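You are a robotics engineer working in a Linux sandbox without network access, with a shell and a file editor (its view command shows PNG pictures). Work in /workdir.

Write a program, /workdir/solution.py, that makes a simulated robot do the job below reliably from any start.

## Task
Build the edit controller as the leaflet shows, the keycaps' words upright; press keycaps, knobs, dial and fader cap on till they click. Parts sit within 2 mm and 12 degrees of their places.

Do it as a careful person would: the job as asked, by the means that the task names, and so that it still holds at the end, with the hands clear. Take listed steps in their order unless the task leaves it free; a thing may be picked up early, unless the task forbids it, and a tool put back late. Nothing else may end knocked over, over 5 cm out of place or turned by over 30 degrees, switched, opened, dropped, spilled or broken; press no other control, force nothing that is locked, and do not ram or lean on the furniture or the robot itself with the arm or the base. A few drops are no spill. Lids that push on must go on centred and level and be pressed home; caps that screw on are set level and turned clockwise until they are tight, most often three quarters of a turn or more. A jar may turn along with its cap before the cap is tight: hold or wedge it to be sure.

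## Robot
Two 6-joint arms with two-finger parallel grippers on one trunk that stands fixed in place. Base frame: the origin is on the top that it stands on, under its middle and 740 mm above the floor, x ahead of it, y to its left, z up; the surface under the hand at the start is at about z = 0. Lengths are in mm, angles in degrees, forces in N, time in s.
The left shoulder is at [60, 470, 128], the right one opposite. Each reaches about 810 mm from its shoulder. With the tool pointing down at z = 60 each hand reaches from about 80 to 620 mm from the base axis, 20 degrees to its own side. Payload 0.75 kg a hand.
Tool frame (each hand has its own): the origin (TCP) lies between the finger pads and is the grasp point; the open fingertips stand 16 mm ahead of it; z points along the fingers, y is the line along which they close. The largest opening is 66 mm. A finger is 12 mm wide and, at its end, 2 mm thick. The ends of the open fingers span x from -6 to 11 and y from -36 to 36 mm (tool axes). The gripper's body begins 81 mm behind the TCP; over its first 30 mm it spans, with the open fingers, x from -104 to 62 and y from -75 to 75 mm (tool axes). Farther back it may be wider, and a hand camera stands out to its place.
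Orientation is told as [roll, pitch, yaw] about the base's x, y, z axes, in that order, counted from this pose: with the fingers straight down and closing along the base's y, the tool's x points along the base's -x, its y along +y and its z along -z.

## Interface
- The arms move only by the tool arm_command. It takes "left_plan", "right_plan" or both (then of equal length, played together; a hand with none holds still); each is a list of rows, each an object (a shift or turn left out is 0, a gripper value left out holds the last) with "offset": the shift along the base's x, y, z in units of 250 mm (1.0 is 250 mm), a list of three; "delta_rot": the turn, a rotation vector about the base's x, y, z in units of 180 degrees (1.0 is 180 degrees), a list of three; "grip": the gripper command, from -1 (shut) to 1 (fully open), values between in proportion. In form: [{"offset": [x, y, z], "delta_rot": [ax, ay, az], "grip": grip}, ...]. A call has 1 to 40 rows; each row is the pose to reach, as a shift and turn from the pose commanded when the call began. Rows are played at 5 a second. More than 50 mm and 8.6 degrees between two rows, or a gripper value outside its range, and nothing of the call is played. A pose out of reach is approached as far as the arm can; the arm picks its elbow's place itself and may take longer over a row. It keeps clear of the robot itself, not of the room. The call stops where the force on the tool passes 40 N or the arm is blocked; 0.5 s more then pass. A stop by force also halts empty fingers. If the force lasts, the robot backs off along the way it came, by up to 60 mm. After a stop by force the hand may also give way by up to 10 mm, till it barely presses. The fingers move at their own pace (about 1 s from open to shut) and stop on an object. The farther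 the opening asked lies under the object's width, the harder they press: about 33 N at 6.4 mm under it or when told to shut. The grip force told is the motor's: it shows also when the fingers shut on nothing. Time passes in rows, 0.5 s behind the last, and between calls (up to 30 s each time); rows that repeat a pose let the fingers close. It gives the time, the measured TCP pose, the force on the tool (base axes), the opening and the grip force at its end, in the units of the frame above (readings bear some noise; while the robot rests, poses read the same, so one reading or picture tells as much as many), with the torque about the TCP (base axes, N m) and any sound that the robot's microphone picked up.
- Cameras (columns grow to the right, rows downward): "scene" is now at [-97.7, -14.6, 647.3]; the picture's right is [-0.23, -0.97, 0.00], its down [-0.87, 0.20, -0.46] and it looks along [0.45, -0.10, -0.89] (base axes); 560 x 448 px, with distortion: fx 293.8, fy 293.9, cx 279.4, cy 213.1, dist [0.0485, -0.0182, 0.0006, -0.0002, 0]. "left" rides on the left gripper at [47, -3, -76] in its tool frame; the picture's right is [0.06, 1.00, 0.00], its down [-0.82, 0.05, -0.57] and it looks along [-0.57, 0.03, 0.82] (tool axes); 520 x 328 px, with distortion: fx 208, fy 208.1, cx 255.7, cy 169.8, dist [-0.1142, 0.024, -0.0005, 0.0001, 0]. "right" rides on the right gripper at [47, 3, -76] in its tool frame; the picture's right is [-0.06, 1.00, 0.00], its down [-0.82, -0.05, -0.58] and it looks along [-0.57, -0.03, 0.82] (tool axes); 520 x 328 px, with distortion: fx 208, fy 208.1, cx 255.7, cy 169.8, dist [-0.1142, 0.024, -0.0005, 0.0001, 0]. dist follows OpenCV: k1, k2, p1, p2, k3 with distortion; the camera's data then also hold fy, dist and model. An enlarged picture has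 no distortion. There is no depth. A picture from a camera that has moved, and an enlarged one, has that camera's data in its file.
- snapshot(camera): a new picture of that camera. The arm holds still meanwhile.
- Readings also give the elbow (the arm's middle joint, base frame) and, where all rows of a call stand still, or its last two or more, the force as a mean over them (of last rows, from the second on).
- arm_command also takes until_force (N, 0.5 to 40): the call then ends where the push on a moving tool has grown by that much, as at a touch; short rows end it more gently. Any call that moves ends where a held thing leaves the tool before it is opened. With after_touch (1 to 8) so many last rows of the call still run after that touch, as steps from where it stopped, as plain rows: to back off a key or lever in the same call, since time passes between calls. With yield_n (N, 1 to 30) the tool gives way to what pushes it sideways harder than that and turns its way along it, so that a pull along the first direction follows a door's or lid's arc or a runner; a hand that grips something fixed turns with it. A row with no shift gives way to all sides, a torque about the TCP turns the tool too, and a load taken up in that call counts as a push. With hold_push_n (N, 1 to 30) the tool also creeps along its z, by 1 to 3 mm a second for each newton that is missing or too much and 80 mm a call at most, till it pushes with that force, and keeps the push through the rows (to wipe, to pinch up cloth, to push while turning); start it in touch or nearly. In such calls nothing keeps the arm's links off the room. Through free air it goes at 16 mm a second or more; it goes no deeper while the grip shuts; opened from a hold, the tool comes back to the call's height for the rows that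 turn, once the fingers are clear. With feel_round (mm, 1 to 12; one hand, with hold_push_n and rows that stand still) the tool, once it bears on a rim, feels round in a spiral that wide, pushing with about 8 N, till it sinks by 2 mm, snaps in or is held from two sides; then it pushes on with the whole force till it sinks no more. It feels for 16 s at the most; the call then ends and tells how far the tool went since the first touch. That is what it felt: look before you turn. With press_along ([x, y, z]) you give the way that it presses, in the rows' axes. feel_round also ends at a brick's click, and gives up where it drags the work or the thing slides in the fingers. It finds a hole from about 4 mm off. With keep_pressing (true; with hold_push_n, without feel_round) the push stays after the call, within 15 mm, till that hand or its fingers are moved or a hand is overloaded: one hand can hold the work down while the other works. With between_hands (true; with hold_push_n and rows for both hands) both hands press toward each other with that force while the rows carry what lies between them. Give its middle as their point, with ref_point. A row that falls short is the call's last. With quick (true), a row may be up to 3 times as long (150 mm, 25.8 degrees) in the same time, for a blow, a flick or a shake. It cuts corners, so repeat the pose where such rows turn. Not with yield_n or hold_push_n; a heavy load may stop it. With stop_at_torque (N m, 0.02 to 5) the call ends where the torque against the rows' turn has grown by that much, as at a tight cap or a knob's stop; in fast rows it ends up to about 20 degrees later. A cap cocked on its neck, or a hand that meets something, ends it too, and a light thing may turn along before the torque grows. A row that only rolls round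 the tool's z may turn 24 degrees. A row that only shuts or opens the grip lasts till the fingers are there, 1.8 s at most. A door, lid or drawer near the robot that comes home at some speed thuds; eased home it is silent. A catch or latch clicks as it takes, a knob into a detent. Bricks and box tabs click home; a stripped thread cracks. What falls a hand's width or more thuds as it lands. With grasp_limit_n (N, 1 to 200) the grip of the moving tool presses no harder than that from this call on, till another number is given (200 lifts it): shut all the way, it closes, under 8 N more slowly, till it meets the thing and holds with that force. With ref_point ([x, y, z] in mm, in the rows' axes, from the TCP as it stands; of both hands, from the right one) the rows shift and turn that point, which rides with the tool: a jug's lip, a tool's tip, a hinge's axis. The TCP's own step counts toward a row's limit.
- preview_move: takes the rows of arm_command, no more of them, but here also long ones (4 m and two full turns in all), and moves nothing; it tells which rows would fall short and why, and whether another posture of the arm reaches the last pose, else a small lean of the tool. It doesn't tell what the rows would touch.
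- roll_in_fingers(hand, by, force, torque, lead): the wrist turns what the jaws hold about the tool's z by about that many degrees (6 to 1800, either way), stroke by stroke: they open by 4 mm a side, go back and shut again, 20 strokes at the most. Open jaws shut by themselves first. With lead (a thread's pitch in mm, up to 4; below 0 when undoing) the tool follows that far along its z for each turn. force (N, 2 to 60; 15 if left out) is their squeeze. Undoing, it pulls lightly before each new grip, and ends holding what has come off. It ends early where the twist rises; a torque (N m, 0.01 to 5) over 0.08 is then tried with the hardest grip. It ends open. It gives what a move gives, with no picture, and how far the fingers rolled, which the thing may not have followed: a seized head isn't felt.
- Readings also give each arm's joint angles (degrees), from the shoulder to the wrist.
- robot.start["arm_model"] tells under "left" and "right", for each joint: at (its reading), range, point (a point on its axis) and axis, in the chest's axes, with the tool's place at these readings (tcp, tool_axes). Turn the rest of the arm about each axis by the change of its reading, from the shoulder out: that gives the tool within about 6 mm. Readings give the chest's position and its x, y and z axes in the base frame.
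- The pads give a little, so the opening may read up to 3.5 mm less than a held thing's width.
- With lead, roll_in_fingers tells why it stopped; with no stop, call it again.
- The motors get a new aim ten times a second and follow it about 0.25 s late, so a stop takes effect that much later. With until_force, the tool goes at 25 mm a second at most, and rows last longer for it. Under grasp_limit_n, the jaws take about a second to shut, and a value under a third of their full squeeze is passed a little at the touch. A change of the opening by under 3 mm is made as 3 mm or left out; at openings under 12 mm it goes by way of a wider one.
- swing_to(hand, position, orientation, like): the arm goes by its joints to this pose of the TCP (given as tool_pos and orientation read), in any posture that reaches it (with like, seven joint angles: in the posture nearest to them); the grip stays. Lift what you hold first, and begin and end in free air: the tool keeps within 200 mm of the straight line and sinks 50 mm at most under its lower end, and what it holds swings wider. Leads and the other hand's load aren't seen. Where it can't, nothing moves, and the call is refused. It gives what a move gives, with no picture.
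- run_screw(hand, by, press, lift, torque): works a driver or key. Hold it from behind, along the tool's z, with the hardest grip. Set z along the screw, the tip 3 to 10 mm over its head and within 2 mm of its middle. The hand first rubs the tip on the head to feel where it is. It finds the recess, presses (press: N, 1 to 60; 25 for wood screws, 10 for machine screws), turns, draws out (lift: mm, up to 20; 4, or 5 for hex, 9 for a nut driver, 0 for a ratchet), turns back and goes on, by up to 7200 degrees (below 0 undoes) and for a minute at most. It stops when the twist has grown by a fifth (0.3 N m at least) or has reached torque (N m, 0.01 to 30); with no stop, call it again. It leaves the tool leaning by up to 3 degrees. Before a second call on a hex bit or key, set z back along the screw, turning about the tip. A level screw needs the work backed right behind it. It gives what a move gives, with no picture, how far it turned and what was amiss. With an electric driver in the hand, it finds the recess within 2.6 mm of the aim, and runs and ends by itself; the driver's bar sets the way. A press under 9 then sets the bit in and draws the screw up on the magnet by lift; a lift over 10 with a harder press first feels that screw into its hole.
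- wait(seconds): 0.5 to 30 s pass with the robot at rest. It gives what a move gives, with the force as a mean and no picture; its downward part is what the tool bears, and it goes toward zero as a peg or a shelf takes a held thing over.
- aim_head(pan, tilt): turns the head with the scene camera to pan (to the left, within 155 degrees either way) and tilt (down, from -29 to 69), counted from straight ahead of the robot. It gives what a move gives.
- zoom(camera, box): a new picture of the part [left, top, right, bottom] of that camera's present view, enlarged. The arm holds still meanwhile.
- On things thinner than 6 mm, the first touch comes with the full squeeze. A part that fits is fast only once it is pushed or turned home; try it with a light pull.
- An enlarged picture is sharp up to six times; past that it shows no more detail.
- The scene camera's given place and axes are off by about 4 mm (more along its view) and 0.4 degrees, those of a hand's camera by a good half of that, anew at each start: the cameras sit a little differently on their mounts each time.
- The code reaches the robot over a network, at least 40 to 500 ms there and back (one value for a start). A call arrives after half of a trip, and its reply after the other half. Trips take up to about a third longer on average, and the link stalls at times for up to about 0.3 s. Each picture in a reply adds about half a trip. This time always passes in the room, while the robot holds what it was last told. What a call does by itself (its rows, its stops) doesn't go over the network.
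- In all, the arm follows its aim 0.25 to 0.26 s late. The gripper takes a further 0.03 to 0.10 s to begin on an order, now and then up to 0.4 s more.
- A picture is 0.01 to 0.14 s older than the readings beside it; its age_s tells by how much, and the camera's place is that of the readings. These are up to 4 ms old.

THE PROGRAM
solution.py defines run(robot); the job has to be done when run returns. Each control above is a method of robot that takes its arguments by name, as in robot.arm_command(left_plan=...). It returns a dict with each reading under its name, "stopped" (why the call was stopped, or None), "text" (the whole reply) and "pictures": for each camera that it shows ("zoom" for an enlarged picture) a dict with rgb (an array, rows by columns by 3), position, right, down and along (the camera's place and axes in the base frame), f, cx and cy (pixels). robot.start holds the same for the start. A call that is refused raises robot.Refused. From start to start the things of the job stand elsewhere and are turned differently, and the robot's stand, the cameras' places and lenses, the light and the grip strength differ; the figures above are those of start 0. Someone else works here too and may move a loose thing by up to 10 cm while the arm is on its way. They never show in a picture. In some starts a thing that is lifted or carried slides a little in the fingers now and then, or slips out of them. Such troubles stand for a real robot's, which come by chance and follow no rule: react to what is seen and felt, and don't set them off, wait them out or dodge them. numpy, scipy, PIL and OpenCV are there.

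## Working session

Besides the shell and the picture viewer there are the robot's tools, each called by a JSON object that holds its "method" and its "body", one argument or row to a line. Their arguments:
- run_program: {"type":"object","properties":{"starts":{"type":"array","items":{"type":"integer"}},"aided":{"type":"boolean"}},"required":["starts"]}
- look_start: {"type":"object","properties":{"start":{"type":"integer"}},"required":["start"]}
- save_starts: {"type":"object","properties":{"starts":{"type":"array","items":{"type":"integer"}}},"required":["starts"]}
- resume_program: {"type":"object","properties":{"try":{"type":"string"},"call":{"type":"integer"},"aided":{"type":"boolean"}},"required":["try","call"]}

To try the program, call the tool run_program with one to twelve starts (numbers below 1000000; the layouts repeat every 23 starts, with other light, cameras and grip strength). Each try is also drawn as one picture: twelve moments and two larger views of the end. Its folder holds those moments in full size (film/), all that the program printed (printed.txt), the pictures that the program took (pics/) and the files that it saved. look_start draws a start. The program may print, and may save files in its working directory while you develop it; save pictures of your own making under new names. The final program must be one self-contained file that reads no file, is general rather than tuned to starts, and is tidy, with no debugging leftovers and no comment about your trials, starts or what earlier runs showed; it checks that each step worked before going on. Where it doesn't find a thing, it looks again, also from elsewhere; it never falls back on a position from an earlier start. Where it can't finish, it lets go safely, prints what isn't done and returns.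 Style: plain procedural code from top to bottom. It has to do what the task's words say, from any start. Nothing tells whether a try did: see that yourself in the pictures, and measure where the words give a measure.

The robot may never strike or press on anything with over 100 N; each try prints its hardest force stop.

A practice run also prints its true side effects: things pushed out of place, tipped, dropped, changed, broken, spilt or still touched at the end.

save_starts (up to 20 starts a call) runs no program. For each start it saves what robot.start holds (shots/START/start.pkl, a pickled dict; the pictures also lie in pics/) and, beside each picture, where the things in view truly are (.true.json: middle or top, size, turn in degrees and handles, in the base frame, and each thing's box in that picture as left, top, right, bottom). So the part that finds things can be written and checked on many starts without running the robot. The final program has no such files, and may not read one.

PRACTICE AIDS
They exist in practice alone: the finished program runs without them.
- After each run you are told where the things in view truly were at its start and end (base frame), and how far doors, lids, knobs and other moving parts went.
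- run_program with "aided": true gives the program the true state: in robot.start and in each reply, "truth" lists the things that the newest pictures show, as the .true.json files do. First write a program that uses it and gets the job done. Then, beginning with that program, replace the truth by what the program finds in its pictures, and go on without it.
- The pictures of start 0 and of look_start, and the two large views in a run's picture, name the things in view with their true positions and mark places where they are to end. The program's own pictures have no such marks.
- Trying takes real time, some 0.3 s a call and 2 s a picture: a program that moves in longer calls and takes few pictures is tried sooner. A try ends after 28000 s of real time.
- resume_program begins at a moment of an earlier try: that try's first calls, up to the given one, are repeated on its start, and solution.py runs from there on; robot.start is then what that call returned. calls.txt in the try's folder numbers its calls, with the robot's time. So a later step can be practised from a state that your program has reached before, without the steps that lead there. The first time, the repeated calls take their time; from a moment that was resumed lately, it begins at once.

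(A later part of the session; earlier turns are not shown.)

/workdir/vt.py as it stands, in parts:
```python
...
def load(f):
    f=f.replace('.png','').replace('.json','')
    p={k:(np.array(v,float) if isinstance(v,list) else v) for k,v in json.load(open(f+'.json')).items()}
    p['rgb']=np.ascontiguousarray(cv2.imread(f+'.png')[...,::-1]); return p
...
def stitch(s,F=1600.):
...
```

```bash
cd /workdir; cat explib2.py; cat exp_survey.py | tail -60; cat vt.py; cat t_dims.py; cat t_arm.py
```

```text
import numpy as np
from scipy.spatial.transform import Rotation as Rot
SHOULDER={'left':np.array([60.,470,128.1]),'right':np.array([60.,-470,128.1])}
def rx(a): c,s=np.cos(np.radians(a)),np.sin(np.radians(a)); return np.array([[1,0,0],[0,c,-s],[0,s,c]])
def ry(a): c,s=np.cos(np.radians(a)),np.sin(np.radians(a)); return np.array([[c,0,s],[0,1,0],[-s,0,c]])
def rz(a): c,s=np.cos(np.radians(a)),np.sin(np.radians(a)); return np.array([[c,-s,0],[s,c,0],[0,0,1]])
def frame(R,p):
    T=np.eye(4); T[:3,:3]=R; T[:3,3]=p; return T
def chain(h,q):
    A=rz(q[0]); B=A@ry(q[1]); el=SHOULDER[h]+B@[59.55,0,300]; C=B@ry(q[2]-90); wr=el+300*C[:,0]; D=C@rx(q[3])@ry(q[4]); E=D@rx(q[5])@ry(90)
    return frame(E,wr+199.7*E[:,2]),np.array([SHOULDER[h],SHOULDER[h],el,wr,wr,wr]),np.array([A[:,2],A[:,1],A[:,1],C[:,0],D[:,1],D[:,0]])
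def fk(h,q): return chain(h,q)[0]
def ik(h,T):
    w=T[:3,3]-199.7*T[:3,2]-SHOULDER[h]; a=np.degrees(np.arctan2(w[1],w[0])); d=np.linalg.norm(w); L=np.hypot(59.55,300); b=np.degrees(np.arctan2(59.55,300))
    if d>604 or d<80: return None
    s=np.degrees(np.arctan2(np.hypot(w[0],w[1]),w[2])-np.arccos((L*L+d*d-9e4)/(2*L*d)))-b
    e=180+b-np.degrees(np.arccos((L*L+9e4-d*d)/(600*L)))
    M=(rz(a)@ry(s+e-90)).T@T[:3,:3]@ry(-90)
    return np.array([a,s,e,*np.degrees([np.arctan2(M[1,0],-M[2,0]),np.arccos(np.clip(M[0,0],-1,1)),np.arctan2(M[0,1],M[0,2])])])
def readpose(r,h):
    o=r[h+'_orientation']; return frame(rz(o[2])@ry(o[1])@rx(o[0])@np.diag([-1.,1,-1]),r[h+'_tool_pos'])
def readq(r,h):
    q=np.array(r[h+'_joint angles'])[[0,1,3,4,5,6]]; return q*[-1,1,1,-1,1,-1] if h=='left' else q
import numpy as np, time, pickle
from scipy.spatial.transform import Rotation as Rot
R0=np.diag([-1.,1,-1])
S={}
LOG=[]
def note(r,tag=''):
    S['r']={**S['r'],**r}; S['n']=S.get('n',0)+1
    LOG.append((S['n'],tag,{k:v for k,v in r.items() if k!='pictures'}))
    return r
def pose(h):
    r=S['r']; return np.array(r[h+'_tool_pos']),Rot.from_euler('xyz',r[h+'_orientation'],degrees=True).as_matrix()@R0
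def ori(yaw=0,pitch=0,roll=0): return Rot.from_euler('xyz',[roll,pitch,yaw],degrees=True).as_matrix()@R0
def step(h,d,w=(0,0,0),n=None,grip=None,hold=0,**kw):
    d=np.array(d,float); w=np.array(w,float)
    if n is None: n=int(max(1,np.ceil(np.linalg.norm(d)/30),np.ceil(np.linalg.norm(w)/8)))
    rows=[{'offset':(d*min(1,(i+1)/n)/250).tolist(),'delta_rot':(w*min(1,(i+1)/n)/180).tolist()} for i in range(n+hold)]
    if grip is not None:
        for r in rows: r['grip']=grip
    return note(S['robot'].arm_command(**{h+'_plan':rows},**kw),('step',h,d,w))
def go(h,p,R=None,it=1,**kw):
    for _ in range(it):
        p0,Rc=pose(h)
        w=Rot.from_matrix(R@Rc.T).as_rotvec(degrees=True) if R is not None else (0,0,0)
        r=step(h,np.array(p)-p0,w,**kw)
    return r
def snap(c): return note(S['robot'].snapshot(camera=c),'snap '+c)['pictures'][c]
def zoom(c,u,v,w,hh=None):
    hh=hh or w
    return note(S['robot'].zoom(camera=c,box=[int(u-w/2),int(v-hh/2),int(u+w/2),int(v+hh/2)]),'zoom '+c)['pictures']['zoom']
def px(p,X):
    d=np.array(X)-p['position']
    return p['cx']+p['f']*(d@p['right'])/(d@p['along']),p['cy']+p['f']*(d@p['down'])/(d@p['along'])
def show(h,tag=''):
    r=S['r']; print(S['n'],tag,r['time'],r[h+'_tool_pos'],r[h+'_orientation'],'F',r[h+'_contact_force'],'gap',r[h+'_finger_gap'],r[h+'_grip_force'],r[h+'_joint angles'],r['stopped'] or '',r.get('sound',''))
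def begin(robot): S['robot']=robot; S['r']=robot.start; S['n']=0
def end(): pickle.dump(LOG,open('log.pkl','wb'))
CMD={}
def swing(h,q):
    T=fk(h,q)
    note(S['robot'].swing_to(hand=h,position=T[:3,3].tolist(),orientation=Rot.from_matrix(T[:3,:3]@R0).as_euler('xyz',degrees=True).tolist()),('q',h,np.array(q)))
    CMD[h]=np.array(q,float)
def play(h,qs,grip=None,**kw):
    for i in range(0,len(qs),18):
        T0=fk(h,CMD[h]); rows=[]
        for q in qs[i:i+18]:
            T=fk(h,q); rows.append({'offset':((T[:3,3]-T0[:3,3])/250).tolist(),'delta_rot':(Rot.from_matrix(T[:3,:3]@T0[:3,:3].T).as_rotvec()/np.pi).tolist()})
            if grip is not None: rows[-1]['grip']=grip
        r=note(S['robot'].arm_command(**{h+'_plan':rows},**kw),('q',h,np.array(q))); CMD[h]=np.array(q)
        if r['stopped']: print('STOP',r['stopped'])
    return r
def jmove(h,q,**kw):
    q0=CMD[h]
    for n in range(1,200):
        qs=[q0+(q-q0)*k/n for k in range(n+1)]; Ts=[fk(h,x) for x in qs]
        if all(np.linalg.norm(a[:3,3]-b[:3,3])<35 and Rot.from_matrix(a[:3,:3]@b[:3,:3].T).magnitude()<np.radians(8.3) for a,b in zip(Ts,Ts[1:])): break
    return play(h,qs[1:],**kw)
PARK={'left':np.array([0,-25,110,0,95,0.]),'right':np.array([0,-25,110,0,95,0.])}
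        w=Rot.from_matrix(R@Rc.T).as_rotvec(degrees=True) if R is not None else (0,0,0)
        r=step(h,np.array(p)-p0,w,**kw)
    return r
def snap(c): return note(S['robot'].snapshot(camera=c),'snap '+c)['pictures'][c]
def zoom(c,u,v,w,hh=None):
    hh=hh or w
    return note(S['robot'].zoom(camera=c,box=[int(u-w/2),int(v-hh/2),int(u+w/2),int(v+hh/2)]),'zoom '+c)['pictures']['zoom']
def px(p,X):
    d=np.array(X)-p['position']
    return p['cx']+p['f']*(d@p['right'])/(d@p['along']),p['cy']+p['f']*(d@p['down'])/(d@p['along'])
def show(h,tag=''):
    r=S['r']; print(S['n'],tag,r['time'],r[h+'_tool_pos'],r[h+'_orientation'],'F',r[h+'_contact_force'],'gap',r[h+'_finger_gap'],r[h+'_grip_force'],r[h+'_joint angles'],r['stopped'] or '',r.get('sound',''))
def begin(robot): S['robot']=robot; S['r']=robot.start; S['n']=0
def end(): pickle.dump(LOG,open('log.pkl','wb'))
CMD={}
def swing(h,q):
    T=fk(h,q)
    note(S['robot'].swing_to(hand=h,position=T[:3,3].tolist(),orientation=Rot.from_matrix(T[:3,:3]@R0).as_euler('xyz',degrees=True).tolist()),('q',h,np.array(q)))
    CMD[h]=np.array(q,float)
def play(h,qs,grip=None,**kw):
    for i in range(0,len(qs),18):
        T0=fk(h,CMD[h]); rows=[]
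        for q in qs[i:i+18]:
            T=fk(h,q); rows.append({'offset':((T[:3,3]-T0[:3,3])/250).tolist(),'delta_rot':(Rot.from_matrix(T[:3,:3]@T0[:3,:3].T).as_rotvec()/np.pi).tolist()})
            if grip is not None: rows[-1]['grip']=grip
        r=note(S['robot'].arm_command(**{h+'_plan':rows},**kw),('q',h,np.array(q))); CMD[h]=np.array(q)
        if r['stopped']: print('STOP',r['stopped'])
    return r
def jmove(h,q,**kw):
    q0=CMD[h]
    for n in range(1,200):
        qs=[q0+(q-q0)*k/n for k in range(n+1)]; Ts=[fk(h,x) for x in qs]
        if all(np.linalg.norm(a[:3,3]-b[:3,3])<35 and Rot.from_matrix(a[:3,:3]@b[:3,:3].T).magnitude()<np.radians(8.3) for a,b in zip(Ts,Ts[1:])): break
    return play(h,qs[1:],**kw)
PARK={'left':np.array([0,-25,110,0,95,0.]),'right':np.array([0,-25,110,0,95,0.])}
#RUN
def run(robot):
    begin(robot); t0=time.time()
    case=[t for t in robot.start['truth'] if t['name']=='controller case'][0]
    rng=np.random.default_rng(int(abs(robot.start['left_tool_pos'][0])*10))
    for h in PARK: swing(h,PARK[h]+[(5 if h=='left' else -12),0,0,0,0,0]); show(h)
    note(robot.aim_head(pan=-5,tilt=62))
    p=snap('scene')
    u0,v0=px(p,[235,-35,15]); k=p['f']/293.8
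    for j in (-.5,.5):
        for i in (-1.5,-.5,.5,1.5): zoom('scene',u0+i*92*k,v0+j*72*k,96*k,76.8*k)
    for h in PARK:
        n=0
        for tries in range(5000):
            P=np.array([rng.uniform(170,340),rng.uniform(-330,260),rng.uniform(115,170)])
            R=rz(rng.uniform(-180,180))@ry(rng.choice([0,0,rng.uniform(-35,35)]))@R0
            q=ik(h,frame(R,P))
            if q is None or not(40<q[2]<150 and 25<q[4]<120 and abs(q[5])<165 and q[1]<65) or abs(q[5]-CMD[h][5])>130: continue
            d=np.array(case['centre'])-P-R@[47,0,-76]; d=R.T@d/np.linalg.norm(d)
            if not(-.35<d[0]<.0 and abs(d[1])<.6): continue
            jmove(h,q); note(robot.wait(seconds=.5),'wait'); snap(h); n+=1
            if n==12: break
        jmove(h,PARK[h])
    print(t0,time.time()-t0)
    end()
import json,cv2,numpy as np
from mont import mont
def load(f):
    f=f.replace('.png','').replace('.json','')
    p={k:(np.array(v,float) if isinstance(v,list) else v) for k,v in json.load(open(f+'.json')).items()}
    p['rgb']=np.ascontiguousarray(cv2.imread(f+'.png')[...,::-1]); return p
def proj(p,X):
    d=np.asarray(X,float)-p['position']; z=d@p['along']; x=d@p['right']/z; y=d@p['down']/z
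    if 'dist' in p:
        k1,k2,p1,p2,k3=p['dist']; r=x*x+y*y; s=1+k1*r+k2*r*r
        x,y=x*s+2*p1*x*y+p2*(r+2*x*x),y*s+p1*(r+2*y*y)+2*p2*x*y
    return np.stack([p['cx']+p['f']*x,p['cy']+p.get('fy',p['f'])*y],-1)
import glob
def stitch(s,F=1600.):
    ps=[load(f) for f in sorted(glob.glob(f'data/s{s}/*_zoom.png'))]
    lo=np.min([[-p['cx']/p['f'],-p['cy']/p['f']] for p in ps],0); hi=np.max([[(p['rgb'].shape[1]-p['cx'])/p['f'],(p['rgb'].shape[0]-p['cy'])/p['f']] for p in ps],0)
    size=tuple(((hi-lo)*F).astype(int)); acc=0; wt=1e-6
    for p in ps:
        k=F/p['f']; M=np.array([[k,0,-lo[0]*F-k*p['cx']],[0,k,-lo[1]*F-k*p['cy']]])
        w=np.zeros(p['rgb'].shape[:2],np.float32); w[2:-2,2:-2]=1
        w=cv2.warpAffine(w,M,size)[...,None]; acc=acc+w*cv2.warpAffine(p['rgb'],M,size,flags=cv2.INTER_CUBIC); wt=wt+w
    return dict(ps[0],f=F,cx=-lo[0]*F,cy=-lo[1]*F,rgb=(acc/wt).round().astype(np.uint8))
from dev import *
def sw(d): return [square_piece('dark',(d[0]-2*d[1],0),(d[0],d[1]),(d[0],d[2])),square_piece('light',(18,d[2]),(18,d[3]-d[4]),(18-2*d[4],d[3])),square_piece('brown',(d[5],d[3]),(d[5],d[6])),square_piece('brown',(d[7],d[6]),(d[7],d[8]-d[9]),(d[7]-2*d[10],d[8]))]
def kc(c): return lambda d:[rounded_block(c,24,24,d[0],d[1])]
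def fd(d): return [rounded_block('purple',24,d[0],d[1],d[2]),mark('light',oblong(d[3],d[4],d[1]))]
def kn(d): return [round_piece('gold',(d[0],0),(d[0],17-d[1]),(d[0]-2*d[1],17))]
def dl(d): return [round_piece('any',(36,0),(36,20-d[0]),(36-2*d[0],20)),mark('dark',circle(d[1],20))]
def rg(d): return [round_piece('dark',(57,0),(57,12-d[1]),(57-2*d[1],12)),mark('any',circle(d[0],12))]
U=lambda x,y,yaw:frame(rz(yaw),(x,y,15))
def L(c,R,h): return frame(R,np.array(c)-R@[0,0,h])
jobs=[([16,1.5,8,17,1.2,8.5,19.5,6,25.5,2,1.2],[('049',sw,L([150,149,9],rz(a)@ry(90),13)) for a in (236,)]+[('053',sw,L([150,149,9],rz(236)@ry(90),13)),('062',sw,U(250,218,-79)),('071',sw,U(278,152,41))]),
([14,2.5],[('035',kc('light'),U(273,-235,-82)),('036',kc('yellow'),U(235,-299,94)),('037',kc('red'),U(247,-341,-18)),('042',kc('blue'),L([168,-359,12],rz(166)@ry(90),7))]),
([14,16,2.5,20,1.6],[('063',fd,U(307,239,3)),('069',fd,U(307,239,3))]),
([20.6,1],[('065',kn,U(333,194,0)),('070',kn,U(333,194,0))]),
([1.2,24.5],[('030',dl,U(342,-340,0))]),([40,1],[('029',rg,U(350,-250,0))])]
fs=sorted(glob.glob('data/close0/*zoom.png')); print([f[12:15] for f in fs])
ims=[]
for d,obs in jobs:
    d=np.array(d,float); d0=d.copy(); V=[as_view(load(f'data/close0/{n}_zoom'),white=(1.07,1,.93)) for n,_,_ in obs]; Ts=[]
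    for v,(n,mk,T) in zip(V,obs):
        best=None
        for dz in (-8,0,8):
          for yaw in (-15,0,15):
            G=moved(T,v['camera'][:3,2]*dz); c=apply(G,[0,0,10]); G=shift(*c)@frame(rz(yaw))@shift(*-c)@G
            r=fit(v,mk(d),G,[15,15,15,4,4,6],search=28,widths=(12,8,5,3,2,1.5,1),spacing=6)
            if best is None or r[1]>best[1]: best=r
        Ts.append(best[0])
    for it in range(4):
        data=[]
        for v,(n,mk,T),P in zip(V,obs,Ts):
            pl,no,ma=outline(v,mk(d),P,spacing=3); px=project(v,apply(P,pl)); st,ex=edge_profiles(v,px,no,ma,8)
            vo=st**2*np.exp(-.5*(ex/(4-it*.6))**2); k=vo.argmax(1); i=np.arange(len(k)); ok=vo[i,k]>.02
            data.append((px+no*ex[i,k][:,None])[ok])
        def res(x):
            r=[]
            for j,(v,(n,mk,T),P,e) in enumerate(zip(V,obs,Ts,data)):
                Q=P@twist(x[len(d)+6*j:][:6]); ds=[]
                for one in mk(x[:len(d)]):
                    hull=cv2.convexHull(project(v,apply(Q,one['points'])).astype(np.float32))
                    ds.append([cv2.pointPolygonTest(hull,(float(a),float(b)),True) for a,b in e])
                ds=np.array(ds); r.append(ds[np.abs(ds).argmin(0),np.arange(len(e))]); r.append(x[len(d)+6*j:][3:6]*.3)
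            return np.concatenate(r+[(x[:len(d)]-d0)*.7])
        x0=np.r_[d,np.zeros(6*len(Ts))]
        def jac(x):
            r0=res(x); return np.array([(res(x+.02*e)-r0)/.02 for e in np.eye(len(x))]).T
        x=least_squares(res,x0,jac,loss='soft_l1',max_nfev=6).x; Ts=[P@twist(x[len(d)+6*j:][:6]) for j,P in enumerate(Ts)]; d=x[:len(d)]
    print(d)
    for v,(n,mk,T),P in zip(V,obs,Ts): ims.append(overlay(v,[(mk(d),P)],1.1,320,spacing=7)); print('  ',n,untwist(P@inv(T))[3:],P[:3,3]-T[:3,3])
mont(ims,5)
from dev import *
import kin
D=pickle.load(open('data/armcal.pkl','rb'))
def grav(h,q):
    T,pts,ax=kin.chain(h,q)
    ms=[(0.8,(pts[1]+pts[2])/2*.4+.6*pts[2],2),(0.7,(pts[2]+pts[3])/2,3),(0.3,pts[3]+T[:3,2]*40,5),(0.65,apply(T,[-15,0,-100]),6)]
    return np.array([sum(m*9.81e-3*np.cross(p-pts[j],[0,0,-1])@ax[j] for m,p,k in ms if j<k) for j in range(6)])
def mount(h):
    s=1 if h=='left' else -1
    R=np.array([[.06*s,1,0],[-.82,.05*s,-.572],[-.572,.033*s,.82]]).T
    return frame(Rotation.from_matrix(R).as_matrix(),(47,-3*s,-75.3))
if __name__=='__main__':
  for s,rows in list(D.items())[:4]:
    for h in('left','right'):
        rr=[r for r in rows if r['h']==h and r['score']>.75]
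        e=np.array([untwist(inv(r['tool'])@r['cam']@inv(mount(h))) for r in rr])
        print(s,h,'tool err mean',e.mean(0),'sd',e.std(0))
  A=[]
  for s,rows in D.items():
    for h in('left','right'):
        al=[r for r in rows if r['h']==h]
        for i,r in enumerate(al):
            r['g']=grav(h,r['q']); r['dir']=np.sign(r['cmd']-al[i-1]['cmd']) if i else np.sign(r['cmd']-[0,-25,110,0,95,0]); 
            if i: A.append(np.r_[r['cmd']-r['q'],r['cmd']-al[i-1]['cmd'],r['g'],s])
  A=np.array(A)
  for j in range(6):
    ok=np.abs(A[:,6+j])>4; X=np.c_[np.ones(len(A)),np.sign(A[:,6+j]),A[:,12+j],np.sign(A[:,6+j])*np.abs(A[:,12+j])][ok]
    c=np.linalg.lstsq(X,A[ok,j],rcond=None)[0]; print('lag joint',j,'const,dir,grav,dir*|grav|',c.round(3),'res',(A[ok,j]-X@c).std().round(2),'grav range',A[:,12+j].min().round(2),A[:,12+j].max().round(2))
  for use in ('off','off+g','off+g+dir','off+g+sg'):
    R=[];P=[]
    for s,rows in D.items():
      for h in('left','right'):
        rr=[r for r in rows if r['h']==h and r['score']>.75]
        sd=np.r_[[2,2,2,2,2,3],[2,2,2,.4,.4,.4],[6,6,6,.3,.3,.3],np.array([0,.3,.3,1,1,1])*('g' in use)+1e-6,np.ones(6)*.5*('dir' in use or 'sg' in use)+1e-6]
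        def res(x,raw=False):
            x=x*sd; o=[]
            for r in rr:
                cam=twist(x[12:18])@kin.fk(h,r['q']+x[:6]+x[18:24]*r['g']+x[24:30]*(r['dir'] if 'dir' in use else np.tanh(r['g']*30)))@mount(h)@twist(x[6:12])
                e=untwist(inv(r['case'])@r['cam']@inv(cam)@r['case'])
                o.append(untwist(inv(cam@inv(mount(h)))@r['cam']@inv(mount(h))) if raw else np.linalg.solve(np.linalg.cholesky(r['cov']*9+np.diag([.3,.3,.3,.1,.1,.1])**2),e))
            return np.array(o) if raw else np.r_[np.concatenate(o),x/sd]
        x=least_squares(res,np.zeros(30),max_nfev=4).x; R.append(res(x,True)); P.append(x*sd)
    print(use,'rms',np.vstack(R).std(0),'median abs',np.median(np.abs(np.vstack(R)),0)); P=np.array(P)
    if use!='off': print(' mean',P.mean(0),'\n sd  ',P.std(0))
```

View /workdir/start0/pics/000_scene.png

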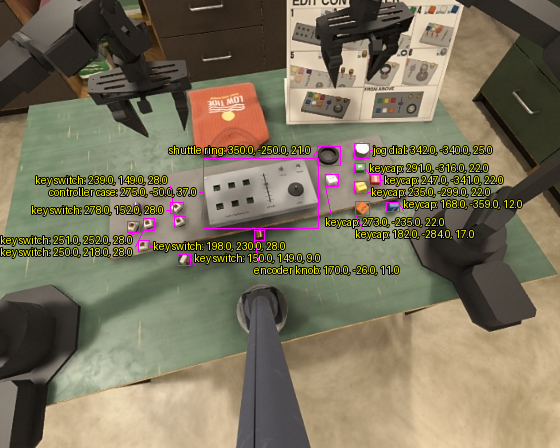

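```bash
cd /workdir; cat t_case.py; cat show_truth.py; python3 show_truth.py 0; python3 show_truth.py 1;python3 show_truth.py 2; ls data/s0 data/fing data/fing/* | head -120
```

```text
from dev import *
import kin
out={}; ims=[]
for s in (0,3,7,8,10,14,15,16,18,21):
    v=as_view(stitch(s)); t=[t for t in truth(s) if t['name']=='controller case'][0]
    G=frame(rz(t['yaw']),np.array(t['centre'])+[0,0,4.5]); G=frame(ry(-t['tilt'])@G[:3,:3],G[:3,3])
    T,sc,_=fit(v,CASE,G,[8,8,8,3,3,2],search=14,widths=(8,5,3,2,1.5,1,.7,.7))
    print(s,round(sc,2),T[:3,3]-G[:3,3],untwist(inv(G)@T)[3:],end=' | ')
    if s in(0,15): ims.append(overlay(v,[(CASE,T)],.9,700))
    log=pickle.load(open(f'data/s{s}/log.pkl','rb')); qs=[(log[i-1][1],r) for i,(n,tag,r) in enumerate(log) if tag=='wait']
    rows=[]
    for f,(tag,r) in zip(sorted(glob.glob(f'data/s{s}/0[1-9]*_left.png')+glob.glob(f'data/s{s}/0[1-9]*_right.png')+glob.glob(f'data/s{s}/1*_right.png')),qs):
        h=tag[1]; assert h in f
        w=as_view(undist(load(f))); tool=kin.readpose(r,h)
        fing=[piece(None,[(x,sg*y,z) for x,y,z in [(-8,31,17),(4,31,17),(-8,37,17),(4,37,17),(35,31,-60),(-25,31,-60),(35,75,-60),(-25,75,-60),(32,60,-35)]]) for sg in(1,-1)]
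        best=max((fit(w,CASE,T@frame(rz(a)),[10,10,10,3,3,3],[(fing,tool)],search=28,widths=(8,5,3,2,1.5,1,.7,.7),spacing=2.5) for a in(-4,0,4)),key=lambda r:r[1])
        cam=T@inv(best[0])@w['camera']
        rows.append(dict(h=h,cmd=tag[2],tool=tool,q=kin.ik(h,tool),cam=cam,given=w['camera'],score=best[1],cov=best[2],F=r[h+'_contact_force'],case=T))
        if s==0 and len(rows) in(1,2,14,15): ims.append(overlay(w,[(CASE,best[0])],.93,blockers=[(fing,tool)]))
    out[s]=rows; print(np.array([r['score'] for r in rows]).round(1))
pickle.dump(out,open('data/armcal.pkl','wb')); mont(ims,3)
import json,sys,pickle
for s in map(int,sys.argv[1:]):
    seen={}
    for c in ('scene','left','right'):
        for t in json.load(open(f'shots/{s}/pics/000_{c}.true.json'))['things']:
            seen[(t['name'],tuple(t['centre']))]=t
    d=pickle.load(open(f'shots/{s}/start.pkl','rb'))
    print('== start',s,d['left_tool_pos'],d['right_tool_pos'],d['head pan, tilt'],d['pictures']['scene']['position'])
    for k in sorted(seen):
        t=seen[k]; print('  ',t['name'],[int(x) for x in t['centre']],[int(x) for x in t['size']],int(t['yaw']),t['tilt'],t['foot_top_z'],{a:b for a,b in t.items() if a not in('name','centre','size','yaw','tilt','foot_top_z','box')} or '')
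== start 0 [335.1, 110.2, 233.1] [334.9, -250.6, 275.6] [-13.2, 62.8] [-97.7 -14.6 647.3]
   controller case [275, -50, 37] [260, 136, 43] -90 0 [15.0, 58.0] 
   encoder knob [170, -26, 11] [21, 21, 17] -92 90 [-3.0, 24.0] 
   jog dial [342, -340, 25] [36, 36, 20] -90 0 [15.0, 35.0] 
   key switch [150, 149, 9] [18, 18, 26] 146 90 [0.0, 18.0] 
   key switch [198, 230, 28] [18, 18, 26] 87 0 [15.0, 41.0] 
   key switch [239, 149, 28] [18, 18, 26] -160 0 [15.0, 41.0] 
   key switch [250, 218, 28] [18, 18, 26] -79 0 [15.0, 41.0] 
   key switch [251, 252, 28] [18, 18, 26] -30 0 [15.0, 41.0] 
   key switch [278, 152, 28] [18, 18, 26] 41 0 [15.0, 41.0] 
   keycap [168, -359, 12] [24, 24, 14] -14 90 [0.0, 24.0] 
   keycap [182, -284, 17] [24, 24, 14] 122 43 [0.0, 33.0] 
   keycap [235, -299, 22] [24, 24, 14] 94 0 [15.0, 29.0] 
   keycap [247, -341, 22] [24, 24, 14] -18 0 [15.0, 29.0] 
   keycap [273, -235, 22] [24, 24, 14] -82 0 [15.0, 29.0] 
   keycap [291, -316, 22] [24, 24, 14] -100 0 [15.0, 29.0] 
   shuttle ring [350, -250, 21] [58, 58, 12] -90 0 [15.0, 27.0] 
== start 1 [348.8, 48.2, 231.5] [304.7, -177.6, 255.1] [1.2, 58.7] [-91.3   1.4 652. ]
   controller case [275, -50, 37] [260, 136, 43] -90 0 [15.0, 58.0] 
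   encoder knob [313, 126, 24] [21, 21, 17] 133 0 [15.0, 32.0] 
   jog dial [342, -340, 25] [36, 36, 20] -90 0 [15.0, 35.0] 
   key switch [216, 168, 28] [18, 18, 26] 133 0 [15.0, 41.0] 
   key switch [219, 115, 28] [18, 18, 26] 30 0 [15.0, 41.0] 
   key switch [236, 251, 28] [18, 18, 26] -57 0 [15.0, 41.0] 
   key switch [264, 116, 28] [18, 18, 26] -30 0 [15.0, 41.0] 
   key switch [295, 185, 28] [18, 18, 26] 9 0 [15.0, 41.0] 
   key switch [302, 261, 28] [18, 18, 26] -3 0 [15.0, 41.0] 
   keycap [171, -210, 12] [24, 24, 14] -5 90 [0.0, 24.0] 
   keycap [194, -294, 22] [24, 24, 14] -9 0 [15.0, 29.0] 
   keycap [215, -355, 22] [24, 24, 14] -104 0 [15.0, 29.0] 
   keycap [273, -355, 22] [24, 24, 14] -85 0 [15.0, 29.0] 
   keycap [273, -295, 22] [24, 24, 14] -99 0 [15.0, 29.0] 
   keycap [273, -251, 22] [24, 24, 14] -176 0 [15.0, 29.0] 
   shuttle ring [350, -250, 21] [58, 58, 12] -90 0 [15.0, 27.0] 
== start 2 [348.2, 58.2, 231.7] [417.8, -334.8, 234.1] [-2.9, 60.3] [-93.3  -3.4 650.1]
   controller case [275, -50, 37] [260, 136, 43] -90 0 [15.0, 58.0] 
   encoder knob [335, 135, 24] [21, 21, 17] -90 0 [15.0, 32.0] 
   jog dial [342, -340, 25] [36, 36, 20] -90 0 [15.0, 35.0] 
   key switch [167, 86, 9] [18, 18, 26] -8 90 [0.0, 18.0] 
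   key switch [228, 120, 28] [18, 18, 26] -21 0 [15.0, 41.0] 
   key switch [266, 241, 28] [18, 18, 26] -178 0 [15.0, 41.0] 
   key switch [273, 135, 28] [18, 18, 26] -75 0 [15.0, 41.0] 
   key switch [287, 173, 28] [18, 18, 26] -47 0 [15.0, 41.0] 
   key switch [300, 208, 28] [18, 18, 26] 1 0 [15.0, 41.0] 
   keycap [173, -357, 12] [24, 24, 14] 37 90 [0.0, 24.0] 
   keycap [191, -222, 22] [24, 24, 14] -114 0 [15.0, 29.0] 
   keycap [229, -277, 22] [24, 24, 14] -121 0 [15.0, 29.0] 
   keycap [273, -355, 22] [24, 24, 14] -85 0 [15.0, 29.0] 
   keycap [273, -235, 22] [24, 24, 14] -82 0 [15.0, 29.0] 
   keycap [278, -314, 22] [24, 24, 14] -87 0 [15.0, 29.0] 
   shuttle ring [350, -250, 21] [58, 58, 12] -90 0 [15.0, 27.0] 
data/fing/0_005_zoom.json
data/fing/0_005_zoom.png
data/fing/0_225_zoom.json
data/fing/0_225_zoom.png
data/fing/0_227_zoom.json
data/fing/0_227_zoom.png
data/fing/0_log.pkl
data/fing/5_005_zoom.json
data/fing/5_005_zoom.png
data/fing/5_224_zoom.json
data/fing/5_224_zoom.png
data/fing/5_227_zoom.json
data/fing/5_227_zoom.png
data/fing/5_log.pkl

data/fing:
0_005_zoom.json
0_005_zoom.png
0_225_zoom.json
0_225_zoom.png
0_227_zoom.json
0_227_zoom.png
0_log.pkl
5_005_zoom.json
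5_005_zoom.png
5_224_zoom.json
5_224_zoom.png
5_227_zoom.json
5_227_zoom.png
5_log.pkl

data/s0:
000_left.json
000_left.png
000_right.json
000_right.png
000_scene.json
000_scene.png
004_scene.json
004_scene.png
005_zoom.json
005_zoom.png
006_zoom.json
006_zoom.png
007_zoom.json
007_zoom.png
008_zoom.json
008_zoom.png
009_zoom.json
009_zoom.png
010_zoom.json
010_zoom.png
011_zoom.json
011_zoom.png
012_zoom.json
012_zoom.png
017_left.json
017_left.png
021_left.json
021_left.png
024_left.json
024_left.png
028_left.json
028_left.png
032_left.json
032_left.png
036_left.json
036_left.png
039_left.json
039_left.png
043_left.json
043_left.png
046_left.json
046_left.png
050_left.json
050_left.png
054_left.json
054_left.png
057_left.json
057_left.png
065_right.json
065_right.png
068_right.json
068_right.png
072_right.json
072_right.png
075_right.json
075_right.png
079_right.json
079_right.png
082_right.json
082_right.png
086_right.json
086_right.png
089_right.json
089_right.png
093_right.json
093_right.png
096_right.json
096_right.png
100_right.json
100_right.png
104_right.json
104_right.png
log.pkl
```

```bash
cd /workdir; cat mont.py; python3 -c "
from dev import *
for s in (0,):
    p=stitch(s); cv2.imwrite('m1.png',p['rgb'][...,::-1]); print(p['rgb'].shape)
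"; python3 mont.py 3 1.0 data/fing/*.png; python3 -c "
import pickle
l=pickle.load(open('data/fing/0_log.pkl','rb'))
print(l[5]); print(l[-3])"
```

```text
import sys,cv2,numpy as np
def mont(ims,cols,out='m.png',scale=1.0,labels=None):
    ims=[cv2.resize(i,None,fx=scale,fy=scale,interpolation=cv2.INTER_AREA if scale<1 else cv2.INTER_CUBIC) for i in ims]
    h=max(i.shape[0] for i in ims); w=max(i.shape[1] for i in ims)
    rows=(len(ims)+cols-1)//cols
    M=np.zeros((rows*h,cols*w,3),np.uint8)
    for k,i in enumerate(ims):
        if i.ndim==2: i=np.dstack([i]*3)
        i=np.ascontiguousarray(i)
        if labels: cv2.putText(i,str(labels[k]),(2,12),0,0.42,(0,255,255),1)
        M[k//cols*h:k//cols*h+i.shape[0],k%cols*w:k%cols*w+i.shape[1]]=i
    cv2.imwrite(out,M)
if __name__=='__main__':
    cols=int(sys.argv[1]); sc=float(sys.argv[2]); fs=sys.argv[3:]
    mont([cv2.imread(f) for f in fs],cols,'m.png',sc,[f.split('/')[-1][:-4] for f in fs])
(808, 2007, 3)
(0, ('ramp', 0, array([-6.47831065e+01,  2.97721942e+01,  6.96731956e+01, -1.50212224e-15,
        8.05546102e+01, -2.49831065e+01])), {'stopped': None, 'text': "time: 8.7\nleft_tool_pos: [269.7, 23.8, 100.6]\nleft_orientation: [0.7, 1.5, -40.2]\nleft_contact_force: [-1.6, 4.1, -0.3]\nleft_torque: [0.03, 0.04, 0.0]\nleft_finger_gap: 66.1\nleft_grip_force: 0.2\nleft_joint angles: [64.8, 30.7, 0.0, 70.0, 0.0, 81.1, 24.6]\nleft_elbow: [147.1, 285.1, 356.1]\nright_tool_pos: [334.6, -250.3, 275.5]\nright_orientation: [-0.6, 1.0, 0.3]\nright_contact_force: [-0.3, -0.2, 0.1]\nright_torque: [-0.02, 0.01, -0.02]\nright_finger_gap: 66.1\nright_grip_force: 0.0\nright_joint angles: [38.6, 0.0, 0.0, 81.0, 0.2, 100.2, 38.3]\nright_elbow: [106.0, -432.9, 427.9]\nleft joints allow a turn about the tool's z of: [200.0, -150.0]\nchest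 position: [0.0, -0.1, 128.1]\nchest axes: [[1.0, 0.0, 0.0], [0.0, 1.0, 0.0], [0.0, 0.0, 1.0]]\nhead pan, tilt: [-13.2, 62.8]", 'time': 8.7, 'left_tool_pos': [269.7, 23.8, 100.6], 'left_orientation': [0.7, 1.5, -40.2], 'left_contact_force': [-1.6, 4.1, -0.3], 'left_torque': [0.03, 0.04, 0.0], 'left_finger_gap': 66.1, 'left_grip_force': 0.2, 'left_joint angles': [64.8, 30.7, 0.0, 70.0, 0.0, 81.1, 24.6], 'left_elbow': [147.1, 285.1, 356.1], 'right_tool_pos': [334.6, -250.3, 275.5], 'right_orientation': [-0.6, 1.0, 0.3], 'right_contact_force': [-0.3, -0.2, 0.1], 'right_torque': [-0.02, 0.01, -0.02], 'right_finger_gap': 66.1, 'right_grip_force': 0.0, 'right_joint angles': [38.6, 0.0, 0.0, 81.0, 0.2, 100.2, 38.3], 'right_elbow': [106.0, -432.9, 427.9], "left joints allow a turn about the tool's z of": [200.0, -150.0], 'chest position': [0.0, -0.1, 128.1], 'chest axes': [[1.0, 0.0, 0.0], [0.0, 1.0, 0.0], [0.0, 0.0, 1.0]], 'head pan, tilt': [-13.2, 62.8]})
(0, ('press', 0, array([-6.44400348e+01,  3.71601070e+01,  7.20420532e+01, -1.43738472e-15,
        7.48296724e+01, -2.44400348e+01])), {'stopped': None, 'text': "time: 179.8\nleft_tool_pos: [277.4, 12.8, 56.5]\nleft_orientation: [0.5, 1.0, -40.1]\nleft_contact_force: [-2.5, 6.3, 23.7]\nleft_mean force: [-2.22, 4.84, 24.13]\nleft_torque: [-0.12, -0.03, 0.02]\nleft_finger_gap: 0.0\nleft_grip_force: 22.8\nleft_joint angles: [64.6, 35.3, 0.0, 70.7, 0.0, 75.2, 24.4]\nleft_elbow: [154.9, 269.8, 338.8]\nright_tool_pos: [334.9, -250.4, 275.2]\nright_orientation: [-0.5, 1.1, 0.3]\nright_contact_force: [0.3, -0.2, 1.1]\nright_mean force: [-0.15, -0.53, -0.08]\nright_torque: [0.02, 0.0, -0.03]\nright_finger_gap: 66.1\nright_grip_force: 0.0\nright_joint angles: [38.5, 0.0, 0.0, 81.0, 0.3, 100.2, 38.2]\nright_elbow: [106.9, -433.0, 428.1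]\nleft joints allow a turn about the tool's z of: [200.0, -150.0]\nchest position: [0.0, -0.1, 128.1]\nchest axes: [[1.0, 0.0, 0.0002], [0.0, 1.0, 0.0], [-0.0002, 0.0, 1.0]]\nhead pan, tilt: [-13.2, 62.8]", 'time': 179.8, 'left_tool_pos': [277.4, 12.8, 56.5], 'left_orientation': [0.5, 1.0, -40.1], 'left_contact_force': [-2.5, 6.3, 23.7], 'left_mean force': [-2.22, 4.84, 24.13], 'left_torque': [-0.12, -0.03, 0.02], 'left_finger_gap': 0.0, 'left_grip_force': 22.8, 'left_joint angles': [64.6, 35.3, 0.0, 70.7, 0.0, 75.2, 24.4], 'left_elbow': [154.9, 269.8, 338.8], 'right_tool_pos': [334.9, -250.4, 275.2], 'right_orientation': [-0.5, 1.1, 0.3], 'right_contact_force': [0.3, -0.2, 1.1], 'right_mean force': [-0.15, -0.53, -0.08], 'right_torque': [0.02, 0.0, -0.03], 'right_finger_gap': 66.1, 'right_grip_force': 0.0, 'right_joint angles': [38.5, 0.0, 0.0, 81.0, 0.3, 100.2, 38.2], 'right_elbow': [106.9, -433.0, 428.1], "left joints allow a turn about the tool's z of": [200.0, -150.0], 'chest position': [0.0, -0.1, 128.1], 'chest axes': [[1.0, 0.0, 0.0002], [0.0, 1.0, 0.0], [-0.0002, 0.0, 1.0]], 'head pan, tilt': [-13.2, 62.8]})
```

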